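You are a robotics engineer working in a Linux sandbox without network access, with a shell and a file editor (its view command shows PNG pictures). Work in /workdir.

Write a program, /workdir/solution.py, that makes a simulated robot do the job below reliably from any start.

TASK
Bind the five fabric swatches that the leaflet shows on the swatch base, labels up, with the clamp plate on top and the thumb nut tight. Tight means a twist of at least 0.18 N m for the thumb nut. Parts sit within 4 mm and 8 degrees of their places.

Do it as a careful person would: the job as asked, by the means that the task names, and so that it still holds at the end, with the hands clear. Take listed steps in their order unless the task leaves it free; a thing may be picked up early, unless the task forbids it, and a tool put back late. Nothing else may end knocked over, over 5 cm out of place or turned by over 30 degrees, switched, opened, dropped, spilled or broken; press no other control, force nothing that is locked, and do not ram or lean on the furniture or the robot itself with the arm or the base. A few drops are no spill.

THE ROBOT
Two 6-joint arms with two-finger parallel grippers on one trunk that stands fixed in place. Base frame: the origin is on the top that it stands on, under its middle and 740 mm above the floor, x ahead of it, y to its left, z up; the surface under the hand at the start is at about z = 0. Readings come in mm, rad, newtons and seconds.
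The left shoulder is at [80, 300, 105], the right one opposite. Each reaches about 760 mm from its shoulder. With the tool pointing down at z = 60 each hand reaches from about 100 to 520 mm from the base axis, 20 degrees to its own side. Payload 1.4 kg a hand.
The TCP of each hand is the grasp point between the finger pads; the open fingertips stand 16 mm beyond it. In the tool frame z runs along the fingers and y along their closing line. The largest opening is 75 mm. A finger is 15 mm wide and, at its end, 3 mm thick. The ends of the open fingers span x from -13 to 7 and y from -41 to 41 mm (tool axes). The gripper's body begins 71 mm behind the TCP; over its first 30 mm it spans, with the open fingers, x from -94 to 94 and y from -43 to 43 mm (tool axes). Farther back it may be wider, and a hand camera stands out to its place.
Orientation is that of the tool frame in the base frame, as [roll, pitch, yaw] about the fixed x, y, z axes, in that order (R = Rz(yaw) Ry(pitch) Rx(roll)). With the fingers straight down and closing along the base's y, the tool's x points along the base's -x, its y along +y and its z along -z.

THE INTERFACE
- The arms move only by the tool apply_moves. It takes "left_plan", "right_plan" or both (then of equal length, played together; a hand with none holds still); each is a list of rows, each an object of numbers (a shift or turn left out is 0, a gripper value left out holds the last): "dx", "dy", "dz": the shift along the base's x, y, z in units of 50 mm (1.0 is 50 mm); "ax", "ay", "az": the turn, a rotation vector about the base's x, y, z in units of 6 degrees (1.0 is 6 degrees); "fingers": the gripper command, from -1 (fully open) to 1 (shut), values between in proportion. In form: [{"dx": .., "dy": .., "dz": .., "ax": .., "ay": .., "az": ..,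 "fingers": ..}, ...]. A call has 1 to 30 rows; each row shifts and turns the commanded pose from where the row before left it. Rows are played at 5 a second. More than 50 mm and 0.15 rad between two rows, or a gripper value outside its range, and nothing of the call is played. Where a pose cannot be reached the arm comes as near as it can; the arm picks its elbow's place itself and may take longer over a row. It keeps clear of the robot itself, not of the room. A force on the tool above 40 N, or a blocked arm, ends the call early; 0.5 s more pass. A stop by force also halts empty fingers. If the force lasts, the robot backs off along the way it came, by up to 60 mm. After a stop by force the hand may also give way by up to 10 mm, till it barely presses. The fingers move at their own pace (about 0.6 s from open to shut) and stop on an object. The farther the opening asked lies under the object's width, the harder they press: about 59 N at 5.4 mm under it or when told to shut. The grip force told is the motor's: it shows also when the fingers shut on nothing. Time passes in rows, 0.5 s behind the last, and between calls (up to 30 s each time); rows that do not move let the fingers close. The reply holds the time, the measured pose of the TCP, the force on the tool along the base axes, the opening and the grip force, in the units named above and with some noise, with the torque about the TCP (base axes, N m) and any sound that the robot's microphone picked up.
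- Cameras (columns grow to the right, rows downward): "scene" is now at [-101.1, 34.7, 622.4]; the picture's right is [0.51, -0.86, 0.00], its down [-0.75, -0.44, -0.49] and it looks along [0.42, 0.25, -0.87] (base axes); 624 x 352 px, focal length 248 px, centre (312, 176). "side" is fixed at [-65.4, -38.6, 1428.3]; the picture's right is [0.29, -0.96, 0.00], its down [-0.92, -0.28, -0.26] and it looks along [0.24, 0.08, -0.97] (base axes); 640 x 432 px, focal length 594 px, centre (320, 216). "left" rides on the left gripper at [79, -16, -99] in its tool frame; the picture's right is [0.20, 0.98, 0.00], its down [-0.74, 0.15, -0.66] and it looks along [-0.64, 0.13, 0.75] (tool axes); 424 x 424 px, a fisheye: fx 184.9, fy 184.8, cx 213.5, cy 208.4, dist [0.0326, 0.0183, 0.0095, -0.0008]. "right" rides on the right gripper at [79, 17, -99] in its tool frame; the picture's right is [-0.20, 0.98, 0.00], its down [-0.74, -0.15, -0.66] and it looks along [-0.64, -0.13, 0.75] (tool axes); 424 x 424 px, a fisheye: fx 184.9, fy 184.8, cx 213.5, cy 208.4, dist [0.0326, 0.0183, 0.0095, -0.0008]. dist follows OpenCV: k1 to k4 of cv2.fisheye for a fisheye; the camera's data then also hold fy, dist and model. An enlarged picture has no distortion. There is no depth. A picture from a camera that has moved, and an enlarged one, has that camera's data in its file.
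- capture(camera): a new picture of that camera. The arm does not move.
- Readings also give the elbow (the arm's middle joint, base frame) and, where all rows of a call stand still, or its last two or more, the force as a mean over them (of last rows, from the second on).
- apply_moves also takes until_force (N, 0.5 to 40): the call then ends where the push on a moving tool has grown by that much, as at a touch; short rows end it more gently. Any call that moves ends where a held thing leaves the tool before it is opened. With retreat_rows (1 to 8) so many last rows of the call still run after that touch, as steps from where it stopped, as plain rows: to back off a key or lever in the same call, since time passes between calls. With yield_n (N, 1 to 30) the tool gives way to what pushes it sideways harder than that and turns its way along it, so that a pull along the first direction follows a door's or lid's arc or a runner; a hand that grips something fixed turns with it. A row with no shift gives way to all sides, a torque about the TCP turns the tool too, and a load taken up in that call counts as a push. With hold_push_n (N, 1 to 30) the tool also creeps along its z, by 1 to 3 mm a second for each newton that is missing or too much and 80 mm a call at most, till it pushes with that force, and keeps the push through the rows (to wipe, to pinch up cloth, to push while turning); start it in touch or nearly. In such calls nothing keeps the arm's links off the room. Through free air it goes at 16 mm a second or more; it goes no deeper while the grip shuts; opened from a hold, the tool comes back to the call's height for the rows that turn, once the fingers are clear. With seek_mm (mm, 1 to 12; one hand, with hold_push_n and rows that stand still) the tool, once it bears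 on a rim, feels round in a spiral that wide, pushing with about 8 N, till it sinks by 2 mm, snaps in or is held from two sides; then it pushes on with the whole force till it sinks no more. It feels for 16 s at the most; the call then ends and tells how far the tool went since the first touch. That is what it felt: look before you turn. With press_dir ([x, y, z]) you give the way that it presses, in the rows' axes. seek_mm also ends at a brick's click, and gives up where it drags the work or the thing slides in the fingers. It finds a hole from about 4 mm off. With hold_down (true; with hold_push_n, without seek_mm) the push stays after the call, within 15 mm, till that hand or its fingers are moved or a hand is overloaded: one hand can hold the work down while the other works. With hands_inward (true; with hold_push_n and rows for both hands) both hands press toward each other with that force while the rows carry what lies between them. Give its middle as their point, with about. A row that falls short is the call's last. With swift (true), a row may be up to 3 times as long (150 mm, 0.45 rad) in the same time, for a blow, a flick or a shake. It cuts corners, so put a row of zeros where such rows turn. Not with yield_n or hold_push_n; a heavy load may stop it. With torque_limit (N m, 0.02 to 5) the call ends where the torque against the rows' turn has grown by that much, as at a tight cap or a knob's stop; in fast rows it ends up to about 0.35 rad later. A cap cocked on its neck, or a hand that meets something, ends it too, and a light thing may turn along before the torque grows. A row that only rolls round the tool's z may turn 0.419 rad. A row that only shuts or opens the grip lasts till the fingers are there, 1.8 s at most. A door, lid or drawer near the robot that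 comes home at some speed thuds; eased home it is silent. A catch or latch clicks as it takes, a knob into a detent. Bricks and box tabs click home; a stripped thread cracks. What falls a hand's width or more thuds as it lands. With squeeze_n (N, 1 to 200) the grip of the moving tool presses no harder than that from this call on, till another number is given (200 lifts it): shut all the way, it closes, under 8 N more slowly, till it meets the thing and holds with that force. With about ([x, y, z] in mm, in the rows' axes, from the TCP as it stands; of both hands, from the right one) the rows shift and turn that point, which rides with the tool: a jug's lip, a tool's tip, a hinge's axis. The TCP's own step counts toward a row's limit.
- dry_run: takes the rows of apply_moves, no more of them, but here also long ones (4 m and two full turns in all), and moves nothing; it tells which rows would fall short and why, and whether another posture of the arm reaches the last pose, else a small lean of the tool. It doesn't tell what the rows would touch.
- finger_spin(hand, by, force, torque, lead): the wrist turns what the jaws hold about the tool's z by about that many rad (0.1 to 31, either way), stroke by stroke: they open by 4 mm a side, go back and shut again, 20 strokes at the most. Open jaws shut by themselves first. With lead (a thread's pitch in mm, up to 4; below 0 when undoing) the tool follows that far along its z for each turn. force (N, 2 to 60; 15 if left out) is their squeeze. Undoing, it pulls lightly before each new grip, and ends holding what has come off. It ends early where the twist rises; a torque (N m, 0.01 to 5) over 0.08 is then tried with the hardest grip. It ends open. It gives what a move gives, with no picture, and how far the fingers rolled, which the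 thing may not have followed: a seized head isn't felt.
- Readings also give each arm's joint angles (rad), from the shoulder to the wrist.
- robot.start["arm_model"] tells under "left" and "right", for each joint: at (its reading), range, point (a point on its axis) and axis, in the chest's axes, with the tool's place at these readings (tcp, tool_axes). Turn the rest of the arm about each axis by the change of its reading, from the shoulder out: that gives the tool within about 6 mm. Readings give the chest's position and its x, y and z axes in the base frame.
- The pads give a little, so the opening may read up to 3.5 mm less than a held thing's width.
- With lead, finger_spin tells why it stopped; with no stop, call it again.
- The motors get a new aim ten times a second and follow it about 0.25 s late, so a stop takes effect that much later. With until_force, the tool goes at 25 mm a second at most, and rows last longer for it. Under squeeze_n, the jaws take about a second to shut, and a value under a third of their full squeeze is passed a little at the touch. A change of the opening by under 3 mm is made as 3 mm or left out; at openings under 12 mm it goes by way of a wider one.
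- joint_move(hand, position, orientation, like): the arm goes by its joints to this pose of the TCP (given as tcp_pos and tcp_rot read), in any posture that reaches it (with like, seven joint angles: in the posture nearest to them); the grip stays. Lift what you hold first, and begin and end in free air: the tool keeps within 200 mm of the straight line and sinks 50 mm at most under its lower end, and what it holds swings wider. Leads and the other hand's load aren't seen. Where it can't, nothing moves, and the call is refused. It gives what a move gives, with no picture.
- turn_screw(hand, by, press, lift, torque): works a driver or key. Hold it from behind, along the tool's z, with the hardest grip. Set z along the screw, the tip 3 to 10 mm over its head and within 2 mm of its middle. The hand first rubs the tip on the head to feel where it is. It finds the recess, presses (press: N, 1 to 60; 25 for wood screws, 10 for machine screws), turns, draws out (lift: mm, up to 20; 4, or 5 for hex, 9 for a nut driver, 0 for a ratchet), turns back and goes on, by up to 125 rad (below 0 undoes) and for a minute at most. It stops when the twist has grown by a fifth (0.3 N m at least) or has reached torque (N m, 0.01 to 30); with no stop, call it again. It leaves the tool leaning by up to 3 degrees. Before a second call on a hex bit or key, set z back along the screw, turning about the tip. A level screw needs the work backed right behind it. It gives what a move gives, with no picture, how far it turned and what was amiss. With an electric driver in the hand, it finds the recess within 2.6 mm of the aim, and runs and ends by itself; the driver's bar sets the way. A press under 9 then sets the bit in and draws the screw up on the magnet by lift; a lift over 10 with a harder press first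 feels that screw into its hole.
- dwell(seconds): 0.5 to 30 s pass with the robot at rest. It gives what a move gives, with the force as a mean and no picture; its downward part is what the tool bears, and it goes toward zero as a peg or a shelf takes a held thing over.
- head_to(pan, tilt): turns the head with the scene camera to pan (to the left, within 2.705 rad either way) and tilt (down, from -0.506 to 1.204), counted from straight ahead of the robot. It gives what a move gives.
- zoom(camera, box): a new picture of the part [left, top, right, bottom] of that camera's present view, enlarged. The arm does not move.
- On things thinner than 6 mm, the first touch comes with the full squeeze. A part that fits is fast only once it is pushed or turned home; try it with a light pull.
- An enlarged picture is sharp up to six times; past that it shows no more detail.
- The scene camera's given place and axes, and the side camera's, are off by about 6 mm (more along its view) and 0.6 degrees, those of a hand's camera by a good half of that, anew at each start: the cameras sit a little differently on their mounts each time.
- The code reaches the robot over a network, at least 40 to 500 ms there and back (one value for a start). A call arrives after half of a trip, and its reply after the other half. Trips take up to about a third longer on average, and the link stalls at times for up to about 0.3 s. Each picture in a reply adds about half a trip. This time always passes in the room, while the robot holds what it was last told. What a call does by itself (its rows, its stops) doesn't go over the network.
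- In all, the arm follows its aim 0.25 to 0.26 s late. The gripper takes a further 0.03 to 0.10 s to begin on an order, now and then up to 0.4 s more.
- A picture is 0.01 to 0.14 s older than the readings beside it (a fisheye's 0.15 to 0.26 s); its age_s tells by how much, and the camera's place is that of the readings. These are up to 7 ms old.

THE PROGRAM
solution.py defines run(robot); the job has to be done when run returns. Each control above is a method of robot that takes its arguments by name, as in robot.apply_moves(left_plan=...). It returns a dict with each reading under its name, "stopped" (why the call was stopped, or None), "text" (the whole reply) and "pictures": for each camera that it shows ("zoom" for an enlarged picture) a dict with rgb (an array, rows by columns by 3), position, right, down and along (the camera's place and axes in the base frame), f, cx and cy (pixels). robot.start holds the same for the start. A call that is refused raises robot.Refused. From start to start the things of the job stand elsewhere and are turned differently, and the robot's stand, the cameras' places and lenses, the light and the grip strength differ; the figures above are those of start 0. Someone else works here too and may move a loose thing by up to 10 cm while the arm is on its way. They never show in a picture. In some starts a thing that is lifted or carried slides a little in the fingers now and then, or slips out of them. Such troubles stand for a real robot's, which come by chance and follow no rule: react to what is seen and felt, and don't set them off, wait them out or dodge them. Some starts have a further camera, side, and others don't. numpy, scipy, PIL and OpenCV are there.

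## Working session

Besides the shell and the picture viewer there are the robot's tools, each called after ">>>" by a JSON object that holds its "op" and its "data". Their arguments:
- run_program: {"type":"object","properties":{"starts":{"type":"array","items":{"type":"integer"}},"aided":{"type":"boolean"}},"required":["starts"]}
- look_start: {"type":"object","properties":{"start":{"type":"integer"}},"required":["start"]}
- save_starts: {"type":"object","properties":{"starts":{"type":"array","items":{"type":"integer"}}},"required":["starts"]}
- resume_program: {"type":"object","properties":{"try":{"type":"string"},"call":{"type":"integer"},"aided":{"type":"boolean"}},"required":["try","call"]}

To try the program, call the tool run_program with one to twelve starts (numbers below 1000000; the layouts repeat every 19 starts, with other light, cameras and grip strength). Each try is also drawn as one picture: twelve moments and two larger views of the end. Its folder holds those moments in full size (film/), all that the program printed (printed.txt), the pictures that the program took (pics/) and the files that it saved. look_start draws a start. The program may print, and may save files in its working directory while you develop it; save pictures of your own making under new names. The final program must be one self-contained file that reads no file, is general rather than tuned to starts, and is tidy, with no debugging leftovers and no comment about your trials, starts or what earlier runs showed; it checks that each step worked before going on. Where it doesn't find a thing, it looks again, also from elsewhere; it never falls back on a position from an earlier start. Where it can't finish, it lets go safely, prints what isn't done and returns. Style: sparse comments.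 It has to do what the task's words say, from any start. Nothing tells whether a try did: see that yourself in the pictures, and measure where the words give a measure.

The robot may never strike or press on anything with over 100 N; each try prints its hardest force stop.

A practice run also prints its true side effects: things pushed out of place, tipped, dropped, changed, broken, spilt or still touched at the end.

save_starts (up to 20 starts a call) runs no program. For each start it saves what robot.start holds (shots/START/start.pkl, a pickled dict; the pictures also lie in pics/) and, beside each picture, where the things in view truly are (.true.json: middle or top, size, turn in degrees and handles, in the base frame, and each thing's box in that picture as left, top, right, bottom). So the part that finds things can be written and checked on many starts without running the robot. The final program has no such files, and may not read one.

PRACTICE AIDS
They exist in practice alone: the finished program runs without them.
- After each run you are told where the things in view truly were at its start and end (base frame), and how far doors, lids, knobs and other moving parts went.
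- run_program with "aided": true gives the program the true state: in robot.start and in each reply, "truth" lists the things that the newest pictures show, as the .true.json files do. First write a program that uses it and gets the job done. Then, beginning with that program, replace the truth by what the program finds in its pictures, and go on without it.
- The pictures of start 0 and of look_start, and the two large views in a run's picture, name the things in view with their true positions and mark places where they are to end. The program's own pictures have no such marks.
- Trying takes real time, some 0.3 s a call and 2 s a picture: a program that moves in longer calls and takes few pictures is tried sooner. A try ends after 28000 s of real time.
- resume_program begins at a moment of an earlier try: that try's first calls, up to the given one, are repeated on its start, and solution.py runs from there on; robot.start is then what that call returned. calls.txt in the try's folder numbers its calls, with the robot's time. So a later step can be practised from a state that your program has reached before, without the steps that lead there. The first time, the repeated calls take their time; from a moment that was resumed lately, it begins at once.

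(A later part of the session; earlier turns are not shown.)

```bash
cd /workdir && cat src/a_geometry.py src/b_things.py src/c_world.py
```

```text
"""Binds five swatches on the swatch base, lays the clamp plate on top and tightens the thumb nut.

Lengths are in mm. Every part has its frame on its underside, at the hole for the threaded post,
with x toward the label, so that all frames line up in the finished stack.
"""
import contextlib
import itertools
import math

import cv2
import numpy as np
from scipy.ndimage import binary_fill_holes
from scipy.optimize import linprog
from scipy.spatial import ConvexHull
from scipy.spatial.transform import Rotation

SIDE = {"left": 1, "right": -1}
DEG = math.pi / 180


class Failed(Exception):
    """A step did not work."""


# ---------------------------------------------------------------- geometry

def rot(v):
    angle = math.sqrt(v[0] * v[0] + v[1] * v[1] + v[2] * v[2])
    if angle < 1e-12:
        return np.eye(3)
    k = np.array([[0, -v[2], v[1]], [v[2], 0, -v[0]], [-v[1], v[0], 0]]) / angle
    return np.eye(3) + math.sin(angle) * k + (1 - math.cos(angle)) * k @ k


def rotvec(R):
    return Rotation.from_matrix(R[:3, :3]).as_rotvec()


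def pose(p=(0, 0, 0), R=None):
    T = np.eye(4)
    T[:3, 3] = p
    if R is not None:
        T[:3, :3] = R
    return T


def flat(x, y, yaw, z=0.0):
    return pose((x, y, z), rot((0, 0, yaw)))


def twist(v):
    return pose(v[:3], rot(v[3:6]))


def inv(T):
    return pose(-T[:3, :3].T @ T[:3, 3], T[:3, :3].T)


def apply(T, points):
    """Moves points by one pose, or by each of many."""
    moved = np.asarray(points, float) @ np.swapaxes(T[..., :3, :3], -1, -2)
    return moved + (T[:3, 3] if T.ndim == 2 else T[..., None, :3, 3])


def shifted(T, d):
    return pose(d) @ T


def between(A, B, t):
    return pose(A[:3, 3] + t * (B[:3, 3] - A[:3, 3]), rot(t * rotvec(B[:3, :3] @ A[:3, :3].T)) @ A[:3, :3])


def heading(T):
    return math.atan2(T[1, 0], T[0, 0])


def slope(T):
    return math.acos(min(1.0, abs(T[2, 2])))


def wrap(angle):
    return (angle + math.pi) % (2 * math.pi) - math.pi


def norm(v):
    return np.linalg.norm(v, axis=-1)


def hull(points):
    """A convex solid as the rows (normal, offset) of its faces."""
    return np.unique(ConvexHull(np.array(points, float)).equations.round(6), axis=0)


def corners(lo, hi):
    return np.array(list(itertools.product(*zip(lo, hi))), float)


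def box(lo, hi):
    return hull(corners(lo, hi))


def prism(x, y, radius, z0, z1):
    turn = np.arange(8) * math.pi / 4
    return hull([(x + 1.08 * radius * math.cos(a), y + 1.08 * radius * math.sin(a), z) for a in turn for z in (z0, z1)])


class Shape:
    """A convex part of the robot or of a thing, as a solid and as points spread over it."""

    def __init__(self, points, step=25):
        points = np.array(points, float)
        spots = np.vstack([np.linspace(a, b, int(norm(b - a) / step) + 2) for a, b in itertools.combinations(points, 2)])
        self.solid = hull(points)
        spots = np.vstack([points, spots[distance(self.solid, spots) > -1]])
        _, kept = np.unique((spots / step).round(), axis=0, return_index=True)
        self.skin = spots[np.union1d(kept, np.arange(len(points)))]


def placed(solid, T):
    return solid @ inv(T)


def distance(solid, points):
    return (points @ solid[:, :3].T + solid[:, 3]).max(-1)


def roof(solid, points):
    """The height of a solid's top over each point; 0 where it is not there."""
    up = solid[solid[:, 2] > 0.05]
    z = (-(points[:, :2] @ up[:, :2].T + up[:, 3]) / up[:, 2]).min(1)
    return np.where(distance(solid, np.column_stack([points[:, :2], z])) < 0.1, z, 0)


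def hidden(solids, eye, points, margin=0.0):
    """Which of the points have a solid between them and the eye."""
    out = np.zeros(len(points), bool)
    rays = points - eye
    for solid in solids:
        start = solid[:, :3] @ eye + solid[:, 3] - margin
        rate = rays @ solid[:, :3].T
        t = -start / np.where(abs(rate) < 1e-9, 1e-9, rate)
        enter = np.where(rate < 0, t, 0).max(1)
        leave = np.where(rate >= 0, t, 1 - (1.5 * margin + 0.5) / norm(rays)[:, None]).min(1)
        out |= enter < leave
    return out


# ---------------------------------------------------------------- the arm

DOWN = np.diag([-1.0, 1.0, -1.0])
Q_MIN = np.array([-2.583, -1.536, 0.035, -1.536, 0.035, -2.059])
Q_MAX = np.array([3.019, 2.059, 3.054, 1.536, 3.107, 2.059])
Q_ZERO = np.array([0, 0, 1, 1, 1, 0]) * math.pi / 2
LINKS = [(0, 0, 0), (20, 0, 0), (0, 0, 264), (245, 0, 60), (0, 0, -74), (0, 0, 0)]
JOINT_AXES = (2, 1, 1, 1, 0, 2)
TOOL = pose((-44, 0, -166.3), DOWN)
PADS = (0, 0, 11.0)
OPEN = 75.0


def shoulder(hand):
    return np.array([60.0, 300.0 * SIDE[hand], 105.0])


def frames(hand, q):
    """The six link frames and the tool frame, for one set of joint angles or many."""
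    s = SIDE[hand]
    angles = (np.asarray(q) - Q_ZERO) * (-s, 1, 1, 1, s, s)
    T, out = pose(shoulder(hand)), []
    for k, (link, axis) in enumerate(zip(LINKS, JOINT_AXES)):
        step = np.tile(pose(link), angles.shape[:-1] + (1, 1))
        i, j = (axis + 1) % 3, (axis + 2) % 3
        step[..., i, i] = step[..., j, j] = np.cos(angles[..., k])
        step[..., j, i] = np.sin(angles[..., k])
        step[..., i, j] = -step[..., j, i]
        T = T @ step
        out.append(T)
    return out + [T @ TOOL]


def forward(hand, q):
    return frames(hand, q)[-1]


def inverse(hand, T):
    """Joint angles for one tool pose or many, whatever the joints' limits; nan beyond the arm's length."""
    s, R = SIDE[hand], T[..., :3, :3] @ DOWN
    wrist = T[..., :3, 3] - R @ TOOL[:3, 3] - shoulder(hand)
    azimuth = np.arctan2(wrist[..., 1], wrist[..., 0])
    cos, sin = np.cos(azimuth)[..., None], np.sin(azimuth)[..., None]
    ahead, across = cos * R[..., 0, :] + sin * R[..., 1, :], cos * R[..., 1, :] - sin * R[..., 0, :]
    pitch, roll = np.arctan2(ahead[..., 2], R[..., 2, 2]), np.arctan2(across[..., 0], across[..., 1])
    lean = -np.arcsin(np.clip(across[..., 2], -1, 1))
    x, z = norm(wrist[..., :2]) - 20 + 74 * np.sin(pitch), wrist[..., 2] + 74 * np.cos(pitch)
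    a, b, d = 264, math.hypot(245, 60), np.hypot(x, z)
    d = np.where((a - b + 1 < d) & (d < a + b - 0.01), d, np.nan)
    q1 = np.arctan2(x, z) - np.arccos((a * a + d * d - b * b) / (2 * a * d))
    q2 = math.pi - np.arccos((a * a + b * b - d * d) / (2 * a * b)) + math.atan2(60, 245)
    return np.stack([-s * azimuth, q1, q2, pitch + math.pi - q1 - q2, math.pi / 2 + s * lean, s * roll], -1)


def slack(q):
    """How far the joints are from their ends and the elbow from being stretched."""
    return np.nan_to_num(np.minimum(np.minimum(q - Q_MIN, Q_MAX - q).min(-1), (q[..., 2] - 0.55) / 3), nan=-1)


def hand_pose(p, yaw, tilt=0.0):
    """Fingers down, the camera behind them as seen along yaw; tilt swings the fingers forward."""
    return pose(p, rot((0, 0, yaw)) @ rot((0, -tilt, 0)) @ DOWN)


def lens(hand):
    s = SIDE[hand]
    axes = [[0.2029 * s, -0.7385, -0.643], [0.9792, 0.1531 * s, 0.1331 * s], [0.0, -0.6567, 0.7542]]
    return pose((79.1, -16.75 * s, -98.7), Rotation.from_matrix(axes).as_matrix())


LENS = {hand: lens(hand) for hand in SIDE}
FINGER_CUTS = [(17, -6, 5.5, 3.4), (6, -15, 6, 5.4), (-14, -28, 7, 9.5), (-56, -58, 12, 27), (-76, -58, 12, 22)]
FINGERS = {s: [Shape([(x, s * y, z) for z, x0, x1, thick in pair for x in (x0, x1) for y in (0, thick)], step)
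               for pair, step in zip(zip(FINGER_CUTS, FINGER_CUTS[1:]), (6, 12, 25, 25))] for s in (1, -1)}
PALM = [Shape(corners((-96, -50, -104), (0, 50, -68))), Shape(corners((-80, -34, -210), (-8, 34, -100)))]
CAMERA_STALK = Shape(np.vstack([corners((62, -38, -132), (100, 38, -84)), corners((-20, -15, -150), (0, 15, -115))]))
LINK_SHAPES = [Shape(corners(*ends), 45) for ends in (((-42, -48, -50), (58, 48, 38)), ((-42, -50, -30), (42, 50, 305)),
                                                      ((-42, -45, -25), (280, 45, 100)), ((-38, -42, -110), (75, 42, 35)))]
FOOT_PLATES = [box((22, 300 * s - 102, 0), (98, 300 * s + 102, 5)) for s in (1, -1)]
PEDESTALS = [prism(60, 300 * s, 42, 0, 62) for s in (1, -1)]
MAST = [prism(0, 0, 56, 0, 32), hull(np.vstack([corners((-28, -28, 0), (28, 28, 0)), corners((-150, -28, 400), (-90, 28, 400))]))]


# ---------------------------------------------------------------- the things

ORDER = ["blue", "green", "orange", "brown", "cream", "plate"]
THICK = 10.0
BASE_TOP = 18.0
POSTS = [(0.0, 87.0), (30.0, 76.0)]
POST_RADIUS = 3.0
NUT_HEIGHT = 14.0
PITCH = 1.0


def level(name):
    """The height of a part's underside in the finished stack."""
    return BASE_TOP + THICK * (ORDER + ["nut"]).index(name)


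def seats(name):
    """The turns that leave a part as it is."""
    if name == "nut":
        return [flat(0, 0, yaw) for yaw in np.arange(0, 360, 20) * DEG]
    return [np.eye(4)] + [flat(30, 0, math.pi)] * (name == "plate")


def line(a, b, step, brighter=0):
    """Points and directions along an edge; brighter is 1 or -1 where its left or right side is known to be so."""
    a, b = np.array(a, float), np.array(b, float)
    n = max(2, int(norm(b - a) / step))
    return a + np.outer((np.arange(n) + 0.5) / n, b - a), np.tile((b - a) / norm(b - a), (n, 1)), np.full(n, brighter)


def ring(x, z, radius, step):
    n = int(np.clip(2 * math.pi * radius / step, 8, 40))
    a = np.arange(n) * 2 * math.pi / n
    return (np.column_stack([x + radius * np.cos(a), radius * np.sin(a), np.full(n, z)]),
            np.column_stack([np.sin(a), -np.cos(a), np.zeros(n)]), np.zeros(n))


def flanks(x, radius, z0, z1, eye, step):
    toward = math.atan2(eye[1], eye[0] - x)
    spread = math.acos(min(1.0, radius / math.hypot(eye[0] - x, eye[1])))
    ends = [(x + radius * math.cos(a), radius * math.sin(a)) for a in (toward + spread, toward - spread)]
    return [line((*ends[0], z1), (*ends[0], z0), step), line((*ends[1], z0), (*ends[1], z1), step)]


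class Block:
    """A flat box. Its edges() are the lines that a camera at eye sees, as points and directions."""
    periods = 2
    rounding = 0.0

    def __init__(self, x0, x1, half, height, colour):
        self.lo, self.hi = np.array([x0, -half, 0.0]), np.array([x1, half, height])
        self.colour, self.pale = np.array(colour), colour[0] > -0.25
        self.middle = (self.lo + self.hi) / 2
        self.shape = Shape(corners(self.lo, self.hi), 12)
        self.solids = [self.shape.solid]
        self.footprint = np.array(list(itertools.product(
            np.linspace(x0, x1, math.ceil((x1 - x0) / 20) + 1), np.linspace(-half, half, math.ceil(half / 12) + 1), [3])))

    def outline(self):
        (x0, y0, _), (x1, y1, _) = self.lo, self.hi
        return np.array([(x0, y0), (x0, y1), (x1, y1), (x1, y0)])

    def edges(self, eye, pixel):
        out, top, step = [], self.hi[2], max(2.5, 7 * pixel)
        points = self.outline()
        for a, b in zip(points, np.roll(points, -1, 0)):
            along = (b - a) / norm(b - a)
            a, b, outward = a + 2 * along, b - 2 * along, np.array([-along[1], along[0]])
            facing = (eye[:2] - a) @ outward
            side = top * facing / norm(eye - (*(a + b) / 2, top)) / pixel

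            def rim(z, rise, brighter=0):
                """The line on a rounded edge along which the surface looks up by that angle."""
                inset = self.rounding * (1 - math.cos(rise)) * outward
                z += self.rounding * (math.sin(rise) - (1 if z else -1))
                return line((*a - inset, z), (*b - inset, z), step, brighter)

            grazing = math.atan2(-facing, eye[2] - top)
            if side > 6:
                out += [rim(0, grazing), rim(top, math.pi / 4)]
            elif side > 0 and not self.pale:
                out.append(rim(0, grazing, 1))
            else:
                out.append(rim(top, math.pi / 4, -1) if side > 0.7 else rim(top, grazing))
        return out


class Swatch(Block):
    periods = 1

    def __init__(self, length, colour):
        super().__init__(-20, length - 20, 28, THICK, colour)
        self.label = self.hi[0] - 12

    def edges(self, eye, pixel):
        out, step = super().edges(eye, pixel), max(2.0, 5 * pixel)
        out += [ring(x, THICK + 0.2, radius, step) for radius, coarsest in ((3.45, 0.9), (6.6, 0.45))
                for x, _ in POSTS if pixel < coarsest]
        if pixel < 1.0:
            a, b = self.label - 6.05, self.label + 6.05
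            out += [line((a, -14, THICK), (a, 14, THICK), step), line((b, 14, THICK), (b, -14, THICK), step)]
        return out


class Plate(Block):
    def __init__(self, colour):
        super().__init__(-20, 50, 28, THICK, colour)

    def edges(self, eye, pixel):
        holes = [ring(x, THICK, 3.65, max(1.5, 5 * pixel)) for x, _ in POSTS]
        return super().edges(eye, pixel) + (holes if pixel < 0.9 else [])


class Base(Block):
    periods = 1
    rounding = 2.0

    def __init__(self, colour):
        super().__init__(-35, 220, 47, BASE_TOP, colour)
        self.solids += [prism(x, 0, POST_RADIUS, BASE_TOP, top) for x, top in POSTS]

    def edges(self, eye, pixel):
        out = super().edges(eye, pixel)
        if pixel < 0.8:
            for x, top in POSTS:
                out += flanks(x, POST_RADIUS - 0.1, BASE_TOP + 6, top - 3, eye, max(3.0, 5 * pixel))
                points, ways, signs = ring(x, top - 1.1, POST_RADIUS - 0.1, max(0.8, 2.5 * pixel))
                far = (points[:, :2] - (x, 0)) @ (eye[:2] - (x, 0)) < 0
                out.append((points[far], ways[far], signs[far]))
        return out


class Nut(Block):
    periods = 0

    def __init__(self, colour):
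        super().__init__(-13, 13, 13, NUT_HEIGHT, colour)
        self.solids = [prism(0, 0, 12.2, 0, NUT_HEIGHT)]

    def edges(self, eye, pixel):
        step = max(1.5, 4 * pixel)
        points, ways, signs = ring(0, 0, 12.7, step)
        facing = (points[:, :2] * (eye[:2] - points[:, :2])).sum(1) > 0
        points[:, 2] = np.where(facing, 4.1, NUT_HEIGHT - 0.6)
        out = [(points[k], ways[k], signs[k]) for k in (facing, ~facing) if k.any()]
        if facing.sum() > len(facing) / 3:
            out += flanks(0, 12.8, 5, NUT_HEIGHT - 2, eye, step)
        return out + ([ring(0, NUT_HEIGHT, 3.25, step)] if pixel < 0.9 else [])


def jaw_edges():
    """The outline of the open fingertips as the hand's own camera sees it."""
    inner = [(4, 0.66, 17.3), (-6.3, 0.66, 17.2), (-15.6, 0.62, 6.8)]
    outer = [(5.1, 3.6, 15), (5.1, 7.55, -7)]
    return [line(np.multiply(a, (1, s, 1)) + (0, s * OPEN / 2, 0), np.multiply(b, (1, s, 1)) + (0, s * OPEN / 2, 0), 0.8)
            for s in (1, -1) for a, b in (inner[:2], inner[1:], outer)]


# Colours are relative to the table's: brightness, red over green and blue over green, as logarithms.
THINGS = {
    "pink book": Block(-105, 105, 74, 18, (-0.32, 0.36, 0.02)),
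    "brown book": Block(-105, 105, 74, 18, (-0.98, 0.26, -0.19)),
    "base": Base((-0.18, 0.08, -0.19)),
    "blue": Swatch(210, (-0.86, -0.14, 0.29)),
    "green": Swatch(185, (-0.73, -0.14, -0.42)),
    "orange": Swatch(160, (-0.71, 0.53, -0.43)),
< truncated lines 397-499 >
...s) / 1e-5 for m in moves], -1)


# ---------------------------------------------------------------- what is where

def spread(mm, degrees):
    return np.r_[np.broadcast_to(mm, 3), np.broadcast_to(degrees, 3) * DEG]


LYING = spread((4, 4, 0.02), (0.02, 0.02, 4))
PROPPED = spread((4, 4, 3), (4, 3, 4))
IN_HAND = spread((2.0, 0.5, 1.5), (1, 2.5, 1))
ON_POSTS = spread((0.45, 0.4, 0.15), (0.1, 0.1, 1.6))
ON_THREAD = spread((0.25, 0.25, 0.8), 0.3)
PLAY = np.array([0.08, 0.08, 0.08, 0.16, 0.16, 0.2]) * DEG
EDGE_NOISE = 1.2


class World:
    """One Kalman filter for the errors of the arms and cameras and for the poses of the things.

    A thing's pose is kept relative to its holder: the table (None), a hand or the swatch base.
    """

    def __init__(self):
        priors = {"scene": spread((4, 4, 8), 0.6)}
        for hand in SIDE:
            priors[hand, "foot"] = spread(14, (0.7, 0.7, 0.2))
            priors[hand, "joints"] = np.array([0.8, 1, 1, 3, 2.5, 2]) * DEG
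            priors[hand, "sag"] = np.array([0.3, 0.3, 0.3, 0.3, 0.3, 0.3]) * DEG
            priors[hand, "play"] = PLAY
            priors[hand] = spread((2.2, 2.2, 4), 0.4)
        priors.update({name: LYING for name in THINGS})
        self.index = {key: np.arange(6 * k, 6 * k + 6) for k, key in enumerate(priors)}
        self.x = np.zeros(6 * len(priors))
        self.P = np.diag(np.concatenate(list(priors.values())) ** 2)
        self.nominal, self.holder, self.pivot, self.doubt = {}, {}, {}, {}
        self.q, self.width, self.seen_at = {}, {}, {}
        self.leaflet = None
        self.random = np.random.default_rng(0)
        for hand in SIDE:
            q = inverse(hand, hand_pose((380, 280 * SIDE[hand], 100), 0))
            tcp = self.tool(hand, q)[:3, 3]
            J = self.jacobian(lambda x: shifted(self.tool(hand, q, x), -tcp), self.arm_keys(hand))[:3]
            self.P -= self.P @ J.T @ np.linalg.solve(J @ self.P @ J.T + 25 * np.eye(3), J @ self.P)

    def arm_keys(self, hand):
        return [(hand, part) for part in ("foot", "joints", "sag", "play")]

    def foot(self, hand, x):
        return pose(shoulder(hand)) @ twist(x[self.index[hand, "foot"]]) @ pose(-shoulder(hand))

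    def joint_errors(self, hand, q, x):
        a, b, c = np.moveaxis(np.cumsum(q[..., 1:4], -1) - (0, math.pi / 2, math.pi), -1, 0)
        roll = q[..., 5]
        loads = np.stack([q[..., 0], np.sin(a), np.cos(b), 2 * np.sin(c) + np.cos(roll), np.sin(roll), roll], -1)
        return x[self.index[hand, "joints"]] + x[self.index[hand, "play"]] + x[self.index[hand, "sag"]] * loads

    def tool(self, hand, q=None, x=None):
        """Where the tool truly is when the joints read q."""
        q, x = self.q[hand] if q is None else q, self.x if x is None else x
        return self.foot(hand, x) @ forward(hand, q + self.joint_errors(hand, q, x))

    def joints(self, hand, T):
        """What the joints must read for the tool to be truly at T."""
        q = inverse(hand, inv(self.foot(hand, self.x)) @ T)
        return q - self.joint_errors(hand, q - self.joint_errors(hand, q, self.x), self.x)

    def eye(self, view, x=None):
        x = self.x if x is None else x
        mount = view.read if view.camera == "scene" else self.tool(view.camera, view.q[view.camera], x) @ LENS[view.camera]
        return mount @ twist(x[self.index[view.camera]])

    def own(self, name, x=None):
        """A thing's pose relative to its holder."""
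        x, pivot = self.x if x is None else x, self.pivot[name]
        return self.nominal[name] @ pose(pivot) @ twist(x[self.index[name]]) @ pose(-pivot)

    def pose(self, name, q=None, x=None):
        if name is None:
            return np.eye(4)
        if name in SIDE:
            return self.tool(name, (q or self.q)[name], x)
        return self.pose(self.holder[name], q, x) @ self.own(name, x)

    def solids(self, name):
        return [placed(solid, self.pose(name)) for solid in THINGS[name].solids]

    def keys(self, name):
        return [] if name is None else self.arm_keys(name) if name in SIDE else [name] + self.keys(self.holder[name])

    def put(self, name, T, holder=None):
        """Notes a thing's pose relative to its holder, with as much doubt as that holder leaves."""
        i, pivot = self.index[name], THINGS[name].middle
        if holder in SIDE:
            doubt, pivot = IN_HAND, apply(inv(T), PADS)
        elif holder:
            doubt, pivot = (ON_THREAD, pivot) if name == "nut" else (ON_POSTS, np.array([15.0, 0, 0]))
        else:
            doubt = LYING if abs(T[2, 3]) < 1 and slope(T) < DEG else PROPPED
        self.nominal[name], self.holder[name], self.pivot[name], self.doubt[name] = T, holder, pivot, doubt
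        self.x[i] = self.P[i, :] = self.P[:, i] = 0
        self.P[i, i] = doubt ** 2

    def relabel(self, name, turn):
        """Takes another frame for a part that looks the same in it."""
        i, back = self.index[name], np.kron(np.eye(2), turn[:3, :3].T)
        self.nominal[name], self.pivot[name] = self.nominal[name] @ turn, apply(inv(turn), self.pivot[name])
        self.x[i], self.P[i, :] = back @ self.x[i], back @ self.P[i, :]
        self.P[:, i] = self.P[:, i] @ back.T

    def loosen(self, name, share=1.0):
        """Allows for a thing having moved since it was last seen."""
        self.P[self.index[name], self.index[name]] += (share * self.doubt[name]) ** 2
        if name == "base":
            for part in self.stack():
                self.put(part, pose((0, 0, self.own(part)[2, 3] if part == "nut" else level(part))), "base")

    def propped(self, name):
        return self.holder[name] is None and self.doubt[name][2] > 1

    def forget(self, name):
        self.holder.pop(name, None)

    def known(self):
        """The things whose place is known."""
        return [name for name, holder in self.holder.items() if holder != "base" or "base" in self.holder]

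    def stack(self):
        return [name for name in ORDER + ["nut"] if self.holder.get(name) == "base"]

    def held(self, hand):
        return next((name for name, holder in self.holder.items() if holder == hand), None)

    def jacobian(self, function, keys, x=None):
        x = self.x if x is None else x
        back, J = inv(function(x)), np.zeros((6, len(x)))
        for i in np.concatenate([self.index[key] for key in keys]):
            step = x.copy()
            step[i] += 1e-6
            D = (function(step) @ back) / 1e-6
            J[:, i] = D[0, 3], D[1, 3], D[2, 3], D[2, 1], D[0, 2], D[1, 0]
        return J

    def age(self, hand, q):
        """The joints' play is known the less the farther they have moved since the last picture."""
        moved = abs(q - self.seen_at.get(hand, q))
        self.seen_at[hand] = q
        keep = np.exp(-(moved + moved.max()) / 0.8)
        i = self.index[hand, "play"]
        self.x[i] *= keep
        self.P[i, :] *= keep[:, None]
        self.P[:, i] *= keep
        self.P[i, i] += PLAY ** 2 * (1 - keep ** 2)

    def arm_shapes(self, hand, q, width):
        """The arm's shapes with their poses, from the shoulder to the fingers; the camera's stalk comes last."""
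        links = [self.foot(hand, self.x) @ F for F in frames(hand, q + self.joint_errors(hand, q, self.x))]
        fingers = [(shape, links[-1] @ pose((0, s * width / 2, 0))) for s in FINGERS for shape in FINGERS[s]]
        return list(zip(LINK_SHAPES, links)) + fingers + [(shape, links[-1]) for shape in PALM + [CAMERA_STALK]]

    def arm_solids(self, hand, q, width):
        return [placed(shape.solid, T) for shape, T in self.arm_shapes(hand, q, width)]

    def robot_solids(self, view):
        solids = PEDESTALS + MAST
        for hand in SIDE:
            solids = solids + self.arm_solids(hand, view.q[hand], view.width[hand])[:-1 if hand == view.camera else None]
        return solids

    def outlines(self, view, names, x):
        eye, robot, out = self.eye(view, x), self.robot_solids(view), []
        poses = {name: self.pose(name, view.q, x) for name in self.known()}
        solids = {name: [placed(solid, T) for solid in THINGS[name].solids] for name, T in poses.items()}
        for name in names:
            if name in SIDE:
                out.append(Outline(view, name, jaw_edges()))
                continue
            thing, T = THINGS[name], poses[name]
            local = apply(inv(T), eye[:3, 3])
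            pixel = norm(local - np.clip(local, thing.lo, thing.hi) / 2 - thing.middle / 2) / view.focal[0]
            if pixel > 2.2:
                continue
            outline = Outline(view, name, thing.edges(local, pixel))
            spots = apply(T, outline.points)
            seen = view.shows(view.project(apply(inv(eye), spots)))
            if seen.sum() < 8:
                continue
            others = [solid for other in solids if other != name for solid in solids[other]]
            seen &= ~hidden(robot + others, eye[:3, 3], spots, 0.5 + 1.5 * pixel)
            for solid in solids[name][1:]:
                seen &= ~hidden([solid], eye[:3, 3], spots, 1.0) | (distance(solid, spots) < 0.5)
            outline.keep(seen)
            if seen.sum() >= 8 and np.linalg.eigvalsh(outline.ways.T @ outline.ways)[1] > 2.5:
                out.append(outline)
        return out

    def linearise(self, outlines, x):
        """For each outline, how its pixels move with the state."""
        eyes, things, out = {}, {}, []
        for o in outlines:
            view = o.view
            if view not in eyes:
                keys = [view.camera] + (self.arm_keys(view.camera) if view.camera in SIDE else [])
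                eyes[view] = self.jacobian(lambda y: self.eye(view, y), keys, x)
            if o.name not in things:
                things[o.name] = self.jacobian(lambda y: self.pose(o.name, view.q, y), self.keys(o.name), x)
            out.append(o.rates(self.eye(view, x), self.pose(o.name, view.q, x)) @ (things[o.name] - eyes[view]))
        return out

    def traces(self, outlines, x):
        eyes = {view: self.eye(view, x) for view in {o.view for o in outlines}}
        return [o.project(eyes[o.view], self.pose(o.name, o.view.q, x)) for o in outlines]

    def guesses(self, outlines):
        """States to start a fit from: the present one and, if it is vague, the best of many drawn round it."""
        rates = self.linearise(outlines, self.x)
        root = np.linalg.cholesky(self.P + 1e-14 * np.eye(len(self.x)))
        if max(np.median(norm((J @ root).reshape(len(J), -1))) for J in rates) < 3:
            return [self.x]
        traces = self.traces(outlines, self.x)
        every = max(1, sum(len(J) for J in rates) // 250)

        def merit(draws):
            total = 0
            for o, J, (pixels, normals) in zip(outlines, rates, traces):
                moved = pixels[::every] + np.moveaxis(J[::every] @ (root @ draws.T), 2, 0)
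                total = total + o.view.edge_strength(moved, normals[::every]).sum(1)
            return total

        draws = self.random.normal(size=(1500, len(self.x))) * 1.15
        for width in (0.25, 0.12):
            best = draws[np.argsort(-merit(draws))[:12]]
            trials = best[:, None] + width * self.random.normal(size=(12, 60, len(self.x)))
            trials[:, 0] = best
            draws = trials[np.arange(12), merit(trials.reshape(720, -1)).reshape(12, 60).argmax(1)]
        return [self.x + root @ draw for draw in draws[np.argsort(-merit(draws))[:3]]] + [self.x]

    def refine(self, views, names, x):
        """Pulls the outlines onto the pictures' edges. Returns state, covariance and what each edge bore out."""
        prior = np.linalg.inv(self.P + 1e-14 * np.eye(len(x)))
        for reach in (9, 6, 4, 2.5, 2.5):
            if reach in (9, 4):
                outlines = [o for view in views for o in self.outlines(view, names, x)]
                if not outlines:
                    return x, self.P, {}
                rates = self.linearise(outlines, x)
            traces = self.traces(outlines, x)
            offsets = np.concatenate([o.view.edge_offsets(*trace, o.signs, reach) for o, trace in zip(outlines, traces)])
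            J = np.vstack([np.einsum("ni,nik->nk", normals, R) for (_, normals), R in zip(traces, rates)])
            found, offsets, step = np.isfinite(offsets), np.nan_to_num(offsets), np.zeros(len(x))
            for scale in (1, 0.5, 0.3, 0.25):
                weights = found / (1 + ((offsets - J @ step) / (scale * reach)) ** 2) ** 2 / EDGE_NOISE ** 2
                information = prior + J.T @ (J * weights[:, None])
                left = offsets - J @ step
                step = np.linalg.solve(information, J.T @ (weights * offsets) + prior @ (self.x - x))
            x = x + step
        hits, tally = found & (abs(left) < 1.6), {}
        for o, part in zip(outlines, np.split(hits, np.cumsum([len(o.points) for o in outlines]))):
            tally.setdefault(o.name, []).extend(
                (part[o.groups == g].sum(), (o.groups == g).sum()) for g in np.unique(o.groups))
        return x, np.linalg.inv(information), tally

    def fit(self, views, names, needed=()):
        """Learns from the views. Returns, for the things in view, whether they are where they were thought to be.

        Nothing is learnt unless the needed things are borne out.
        """
        names, verdict = [name for name in names if name in self.known() or name in SIDE], {}
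        for view in views:
            if view.camera in SIDE:
                self.age(view.camera, view.q[view.camera])
        outlines = [o for view in views for o in self.outlines(view, names, self.x)]
        starts = self.guesses(outlines) if outlines else []
        while starts:
            best = None
            for start in starts:
                result = self.refine(views, names, start)
                hits, total = np.sum([(0, 0)] + [edge for edges in result[2].values() for edge in edges], 0)
                if best is None or hits > best[0]:
                    best = hits, result
                if hits > 0.88 * total:
                    break
            x, P, tally = best[1]
            good = {name: borne_out(edges) for name, edges in tally.items()}
            verdict.update(good)
            if all(good.values()):
                if any(part in good for part in self.stack()):
                    verdict["base"] = good["base"] = True
                if all(good.get(name) for name in needed):
                    self.x, self.P = x, (P + P.T) / 2
                break
            names = [name for name in tally if good[name]]
            starts = [x] if names else []
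        return verdict


def borne_out(edges):
    """Whether enough of a thing's edges, each given as (points found, points tried), were found."""
    shares = [hits / tried for hits, tried in edges if tried >= 3]
    hits, tried = np.sum(edges, 0)
    return bool(len(shares) >= 2 and hits > 0.55 * tried and np.mean(shares) > 0.62)
```

```bash
cd /workdir && cat src/d_find.py src/e_body.py
```

```text
# ---------------------------------------------------------------- finding things

CELL = 3.0
GRID = np.stack(np.meshgrid(np.arange(-60, 740, CELL), np.arange(-800, 900, CELL), [THICK], indexing="ij"), -1)[:, :, 0]


def find_leaflet(world, view):
    """The pose of the leaflet's foot, from the outline of its sheet."""
    points, ways, _ = (np.concatenate(part) for part in zip(*(
        line(a, b, 20) for a, b in zip(LEAFLET_FACE, np.roll(LEAFLET_FACE, -1, 0)))))
    back, best = inv(world.eye(view)), (0.3, None)
    places = np.stack(np.meshgrid(np.arange(380, 720, 5.0), np.arange(-400, 500, 5.0), [0.0]), -1).reshape(-1, 1, 3)
    for yaw in np.arange(-24, 25, 1.5) * DEG:
        turn = flat(0, 0, yaw)
        pixels, ahead = (view.project(apply(back, places + apply(turn, p))) for p in (points, points + ways))
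        tangents = (ahead - pixels) / norm(ahead - pixels)[..., None]
        merit = (view.edge_strength(pixels, tangents[..., ::-1] * (1, -1)) * view.shows(pixels)).mean(1)
        if merit.max() > best[0]:
            best = merit.max(), shifted(turn, places[merit.argmax(), 0])
    return best[1]


def stencils(thing, yaw):
    """Filters that take the mean over a thing's top and over a band round it."""
    half = (thing.hi - thing.lo)[:2] / 2
    n = int((norm(half) + 14) / CELL)
    cells = np.stack(np.meshgrid(*[np.arange(-n, n + 1) * CELL] * 2, indexing="ij"), -1) @ rot((0, 0, yaw))[:2, :2]
    beyond = (abs(cells) - half).max(-1) if thing.periods else norm(cells) - half[0]
    return [np.float32(part / part.sum()) for part in (beyond < -1, (beyond > 3) & (beyond < 12))]


def resting(thing, T, supports):
    """How a thing comes to lie on the supports if it is let down over the pose T."""
    middle, spans = thing.middle * (1, 1, 0), zip(thing.lo[:2] + 3, thing.hi[:2] - 3)
    under = np.array(list(itertools.product(*(np.linspace(a, b, int((b - a) / 4) + 2) for a, b in spans), [0])))
    heights = np.max([roof(solid, apply(T, under)) for solid in supports], 0)
    a, b, z = linprog((0, 0, 1), middle - under - (0, 0, 1), -heights, bounds=(None, None)).x
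    return T @ pose(middle + (0, 0, z), rot((math.atan(b), -math.atan(a), 0))) @ pose(-middle)


def hanging(world, name):
    """The poses in which a part can have caught on the posts."""
    low = BASE_TOP + THICK * len(world.stack())
    for z in np.arange(low, POSTS[0][1], 9):
        droop = min(8 * DEG, (z - low) / THINGS[name].hi[0]) * (name in ORDER[:-1])
        yield world.pose("base") @ pose((0, 0, z), rot((0, droop, 0)))


class TopView:
    """The table's colours as seen from above, gathered from views that share one eye."""

    def __init__(self, world, views):
        self.world, self.views = world, views
        self.eye = world.eye(views[0])[:3, 3]
        rgb, self.seen = np.zeros(GRID.shape, np.float32), np.zeros(GRID.shape[:2], bool)
        for view in views:
            pixels = view.project(apply(inv(world.eye(view)), GRID))
            seen = view.shows(pixels, 1) & (norm(GRID - self.eye) < 2.4 * view.focal[0])
            rgb[seen] = view.sample(pixels)[seen]
            self.seen |= seen
        self.cover(world.robot_solids(views[0]) + FOOT_PLATES)
        if world.leaflet is not None:
            self.cover([hull(apply(world.leaflet, LEAFLET))])
        colours = np.log(rgb + 8) @ np.array([[1 / 3, 1, 0], [1 / 3, -1, -1], [1 / 3, 0, 1]], np.float32)
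        table = colours[self.seen & (abs(GRID[..., 0] - 330) < 280) & (abs(GRID[..., 1]) < 520)]
        if len(table) < 500:
            self.seen[:] = False
            table = colours[0]
        self.colours = colours - np.median(table[table[:, 0] >= np.percentile(table[:, 0], 45)], 0)
        self.nearest = np.min([self.unlike(thing.colour) for thing in THINGS.values()], 0)

    def cover(self, solids):
        seen, behind = self.seen[::2, ::2], np.zeros_like(self.seen[::2, ::2])
        below = self.eye + (GRID[::2, ::2][seen] - self.eye) * (self.eye[2] + 4) / (self.eye[2] - THICK)
        behind[seen] = hidden(solids, self.eye, below, 2.0)
        self.seen &= ~behind.repeat(2, 0).repeat(2, 1)[:len(GRID), :GRID.shape[1]]

    def unlike(self, colour):
        off = self.colours - np.float32(colour)
        off[..., 0] /= np.where(off[..., 0] < 0, 0.45, 0.2)
        off[..., 1:] /= 0.04 + 0.13 * norm(colour[1:])
        return (off ** 2).sum(-1)

    def likeness(self, name):
        """Where it looks like the thing, and where like the table: 0.5 for yes, -0.5 for no, 0 for unseen."""
        names = [name] + self.world.stack() * (name == "base")
        own, table = np.min([self.unlike(THINGS[name].colour) for name in names], 0), self.unlike((0, 0, 0))
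        like = cv2.medianBlur(np.uint8((own < table) & (own < np.minimum(self.nearest + 4, 9)) & self.seen), 3)
        like = binary_fill_holes(cv2.morphologyEx(like, cv2.MORPH_CLOSE, np.ones((5, 5))))
        return [np.float32((image - 0.5) * self.seen) for image in (like, (table < 9) & ~like)]

    def candidates(self, name, fallen=False):
        """Where the middle of the thing's top may be seen, and its heading, best first."""
        thing, maps = THINGS[name], self.likeness(name)
        if fallen:
            maps[1] = -maps[0]
        rows, columns = np.nonzero(cv2.blur(maps[0], (5, 5)) > 0.15)
        if not len(rows):
            return
        part = np.s_[max(rows.min() - 30, 0):rows.max() + 30, max(columns.min() - 30, 0):columns.max() + 30]
        yaws = np.arange(0, 180, 5) * DEG if thing.periods else [0.0]
        merits = np.stack([sum(cv2.filter2D(image[part], -1, stencil, borderType=cv2.BORDER_CONSTANT)
                               for image, stencil in zip(maps, stencils(thing, yaw))) for yaw in yaws], -1)
        for _ in range(3):
            i, j, k = np.unravel_index(merits.argmax(), merits.shape)
            if merits[i, j, k] < (0.5 if fallen or name == "base" and self.world.stack() else 0.62):
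                return
            yield GRID[part][i, j], yaws[k]
            merits[norm(GRID[part] - GRID[part][i, j]) < 0.4 * norm(thing.hi - thing.lo)] = 0

    def poses(self, name, spot, yaw, fallen=False):
        """The poses in which a thing is seen at that spot. One that has fallen may rest on others."""
        thing, world = THINGS[name], self.world
        solids = [world.solids(other) for other in world.known() if other != name and world.holder[other] not in SIDE]
        bodies, posts = FOOT_PLATES + [parts[0] for parts in solids], [post for parts in solids for post in parts[1:]]
        middle, heights = thing.middle * (1, 1, 0), np.arange(0, 90, 6) if fallen else [0]
        for turn in (0, math.pi)[:1 + (thing.periods == 1)]:
            tops = [spot + (self.eye - spot) * (z + thing.hi[2] - THICK) / (self.eye[2] - THICK) for z in heights]
            options = [flat(x, y, yaw + turn) @ pose(-middle) for x, y, _ in tops]
            if fallen:
                rests = [(resting(thing, T, supports), z) for T, z in zip(options, heights) for supports in (bodies, bodies + posts)]
                options = []
                for T, z in sorted(rests, key=lambda rest: abs(apply(rest[0], middle)[2] - rest[1])):
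                    if abs(apply(T, middle)[2] - z) < 7 and all(abs(apply(T - S, thing.footprint)).max() > 7 for S in options):
                        options.append(T)
            yield from options[:3]

    def coloured(self, name):
        """Whether a thing's top has its colour."""
        thing = THINGS[name]
        top = apply(self.world.pose(name), (thing.middle + 0.8 * (thing.footprint - thing.middle)) * (1, 1, 0) + (0, 0, thing.hi[2]))
        spots = self.eye + (top - self.eye) * (self.eye[2] - THICK) / (self.eye[2] - top[:, 2:])
        cells = np.clip(((spots - GRID[0, 0])[:, :2] / CELL).round().astype(int), 0, np.subtract(GRID.shape[:2], 1))
        votes = self.likeness(name)[0][tuple(cells.T)]
        return (votes > 0).sum() > 1.5 * (votes < 0).sum()

    def detail(self, name):
        """How well a thing's holes, label or posts show where they should be."""
        thing, T, total = THINGS[name], self.world.pose(name), 0
        for view in self.views:
            eye = self.world.eye(view)
            local = apply(inv(T), eye[:3, 3])
            outline = Outline(view, name, thing.edges(local, 0.6)[len(Block.edges(thing, local, 0.6)):])
            pixels, normals = outline.project(eye, T)
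            total += (view.edge_strength(pixels, normals) * view.shows(pixels)).sum()
        return total

    def confirm(self, name, poses):
        """Puts the thing into the world in the best of the poses that its edges bear out, if there is one."""
        world, found = self.world, []
        before, riders = (world.x, world.P), world.stack() * (name == "base")
        for T in poses:
            world.x, world.P = before[0].copy(), before[1].copy()
            world.put(name, T)
            verdict = world.fit(self.views, [name] + riders, [name])
            if verdict.get(name) and (not world.propped(name) or self.coloured(name)):
                merit = self.detail(name) + 100 * sum(verdict.values()) if isinstance(THINGS[name], (Swatch, Plate, Base)) else 0
                found.append((merit, T, world.x.copy(), world.P.copy()))
        if not found:
            world.x, world.P = before
            world.forget(name)
            return False
        _, T, x, P = max(found, key=lambda entry: entry[0])
        world.put(name, T)
        world.x, world.P = x, P
        self.cover(world.solids(name))
        return True

    def find(self, fallen):
        """Looks for all things whose place is not known; fallen gives the poses at which parts left the hand."""
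        world, whole = self.world, self.seen.copy()
        self.cover([solid for name in world.known() for solid in world.solids(name)])
        for name in THINGS:
            if name not in world.holder and name not in fallen:
                any(self.confirm(name, self.poses(name, *candidate)) for candidate in self.candidates(name))
        self.seen = whole
        for name, T in fallen.items():
            if name not in world.holder and "base" in world.holder:
                if norm((T - world.pose("base"))[:2, 3]) > 45 or not self.confirm(name, hanging(world, name)):
                    any(self.confirm(name, self.poses(name, *candidate, True)) for candidate in self.candidates(name, True))


# ---------------------------------------------------------------- moving and looking

class Body:
    """Leads the arms and takes pictures. Goals are true poses; the world turns them into poses as read."""

    def __init__(self, robot, world):
        self.robot, self.world, self.read = robot, world, {}
        self.note(robot.start)
        self.aim = dict(self.read)
        self.trim = np.zeros(3)
        self.whole = {}

    def note(self, reply):
        self.reply = reply
        for hand in SIDE:
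            turn = Rotation.from_euler("xyz", reply[hand + "_tcp_rot"]).as_matrix()
            self.read[hand] = pose(reply[hand + "_tcp_pos"], turn)
            q, exact = np.delete(reply[hand + "_joint angles"], 2), inverse(hand, self.read[hand])
            self.world.q[hand] = exact if abs(exact - q).max() < 0.01 else q
            self.world.width[hand] = reply[hand + "_width"]

    def play(self, paths, rest=2, **options):
        """Leads each hand's aim through its list of poses as read. Returns why it was stopped, if it was."""
        length = max(map(len, paths.values())) + rest
        plans = {}
        for hand, path in paths.items():
            path = [self.aim[hand]] + path
            path += path[-1:] * (length + 1 - len(path))
            steps = [np.r_[(B[:3, 3] - A[:3, 3]) / 50, rotvec(B @ inv(A)) / (6 * DEG)] for A, B in zip(path, path[1:])]
            plans[hand + "_plan"] = [dict(zip(("dx", "dy", "dz", "ax", "ay", "az"), step.round(5).tolist())) for step in steps]
        for k in range(0, length, 30):
            self.note(self.robot.apply_moves(**{key: rows[k:k + 30] for key, rows in plans.items()}, **options))
            if self.reply["stopped"]:
                self.aim.update({hand: self.read[hand] for hand in paths})
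                return self.reply["stopped"]
            self.aim.update({hand: path[min(k + 30, len(path)) - 1] for hand, path in paths.items()})
        return None

    def move(self, paths, rest=2):
        stopped = self.play(paths, rest)
        if stopped:
            raise Failed(stopped)

    def as_read(self, hand, T):
        q = self.world.joints(hand, T)
        if not np.isfinite(q).all():
            raise Failed("a pose is out of reach")
        return forward(hand, q)

    def straight(self, hand, goal, step):
        start = self.aim[hand]
        n = math.ceil(max(norm(goal[:3, 3] - start[:3, 3]) / step, norm(rotvec(goal @ inv(start))) / min(0.12, 0.012 * step), 1))
        return [between(start, goal, (k + 1) / n) for k in range(n)]

    def line(self, hand, T, step=12, rest=2):
        self.move({hand: self.straight(hand, shifted(self.as_read(hand, T), self.trim), step)}, rest)

    def swing(self, hand, route, step=32):
        """Poses as read along straight lines between the route's joint angles."""
        path = []
        for a, b in zip(route, route[1:]):
            fine = forward(hand, np.linspace(a, b, 41))
            shift = norm(np.diff(fine[:, :3, 3], axis=0)).max() * 40
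            n = math.ceil(max(shift / step, norm(rotvec(fine[1] @ inv(fine[0]))) * 40 / (0.0038 * step), 1))
            path += list(forward(hand, np.linspace(a, b, n + 1)[1:]))
        return self.straight(hand, path[0], 45) + path[1:]

    def follow(self, hand, route):
        """Goes through free air along a route, and makes up for any shortfall at its end."""
        goal, self.trim = forward(hand, route[-1]), np.zeros(3)
        self.move({hand: self.swing(hand, route)}, 3)
        for _ in range(2):
            if norm(self.read[hand][:3, 3] - goal[:3, 3]) < 6 and norm(rotvec(goal @ inv(self.read[hand]))) < 2.5 * DEG:
                return
            self.aim[hand] = self.read[hand]
            self.move({hand: self.straight(hand, goal, 15)}, 3)
        if norm(self.read[hand][:3, 3] - goal[:3, 3]) > 10:
            raise Failed("the arm falls short")

    def steer(self, hand, goal, heights, point):
        """Comes down toward a goal by those heights over it and trims out the sticky joints' lag at a point of the tool.

        Returns what is left of the error; it ends early where something holds the tool up.
        """
        for k, height in enumerate(heights):
            self.line(hand, shifted(goal, (0, 0, height)), 5, 0)
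            error = apply(goal, point) + (0, 0, height) - apply(self.world.tool(hand), point)
            if error[2] < -5.5:
                break
            if 0 < k < len(heights) - 1:
                self.trim = np.clip(self.trim + error * (0.7, 0.7, 0.5), -8, 8)
        return error

    def fingers(self, hand, width, **options):
        row = {"fingers": float(np.clip(1 - 2 * width / OPEN, -1, 1))}
        self.note(self.robot.apply_moves(**{hand + "_plan": [row, {}]}, **options))
        return self.world.width[hand]

    def wait(self, seconds):
        self.note(self.robot.dwell(seconds=seconds))

    def view(self, camera, window=None):
        if window is None:
            picture = self.whole[camera] = self.robot.capture(camera=camera)["pictures"][camera]
        else:
            picture = self.robot.zoom(camera=camera, box=[int(v) for v in window])["pictures"]["zoom"]
        return View(camera, picture, self.world.q, self.world.width)

    def close_up(self, hand, points, least=70):
        """An enlarged picture of some points, from the hand's camera."""
        view = View(hand, self.whole[hand], self.world.q, self.world.width)
        view.q = dict(self.world.q)
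        pixels = np.clip(view.project(apply(inv(self.world.eye(view)), points)), 0, view.size)
        half = min(max(least / 2, np.ptp(pixels, axis=0).max() / 2 + 8), 120)
        middle = np.clip((pixels.max(0) + pixels.min(0)) / 2, half, view.size - half)
        return self.view(hand, [*middle - half, *middle + half])
```

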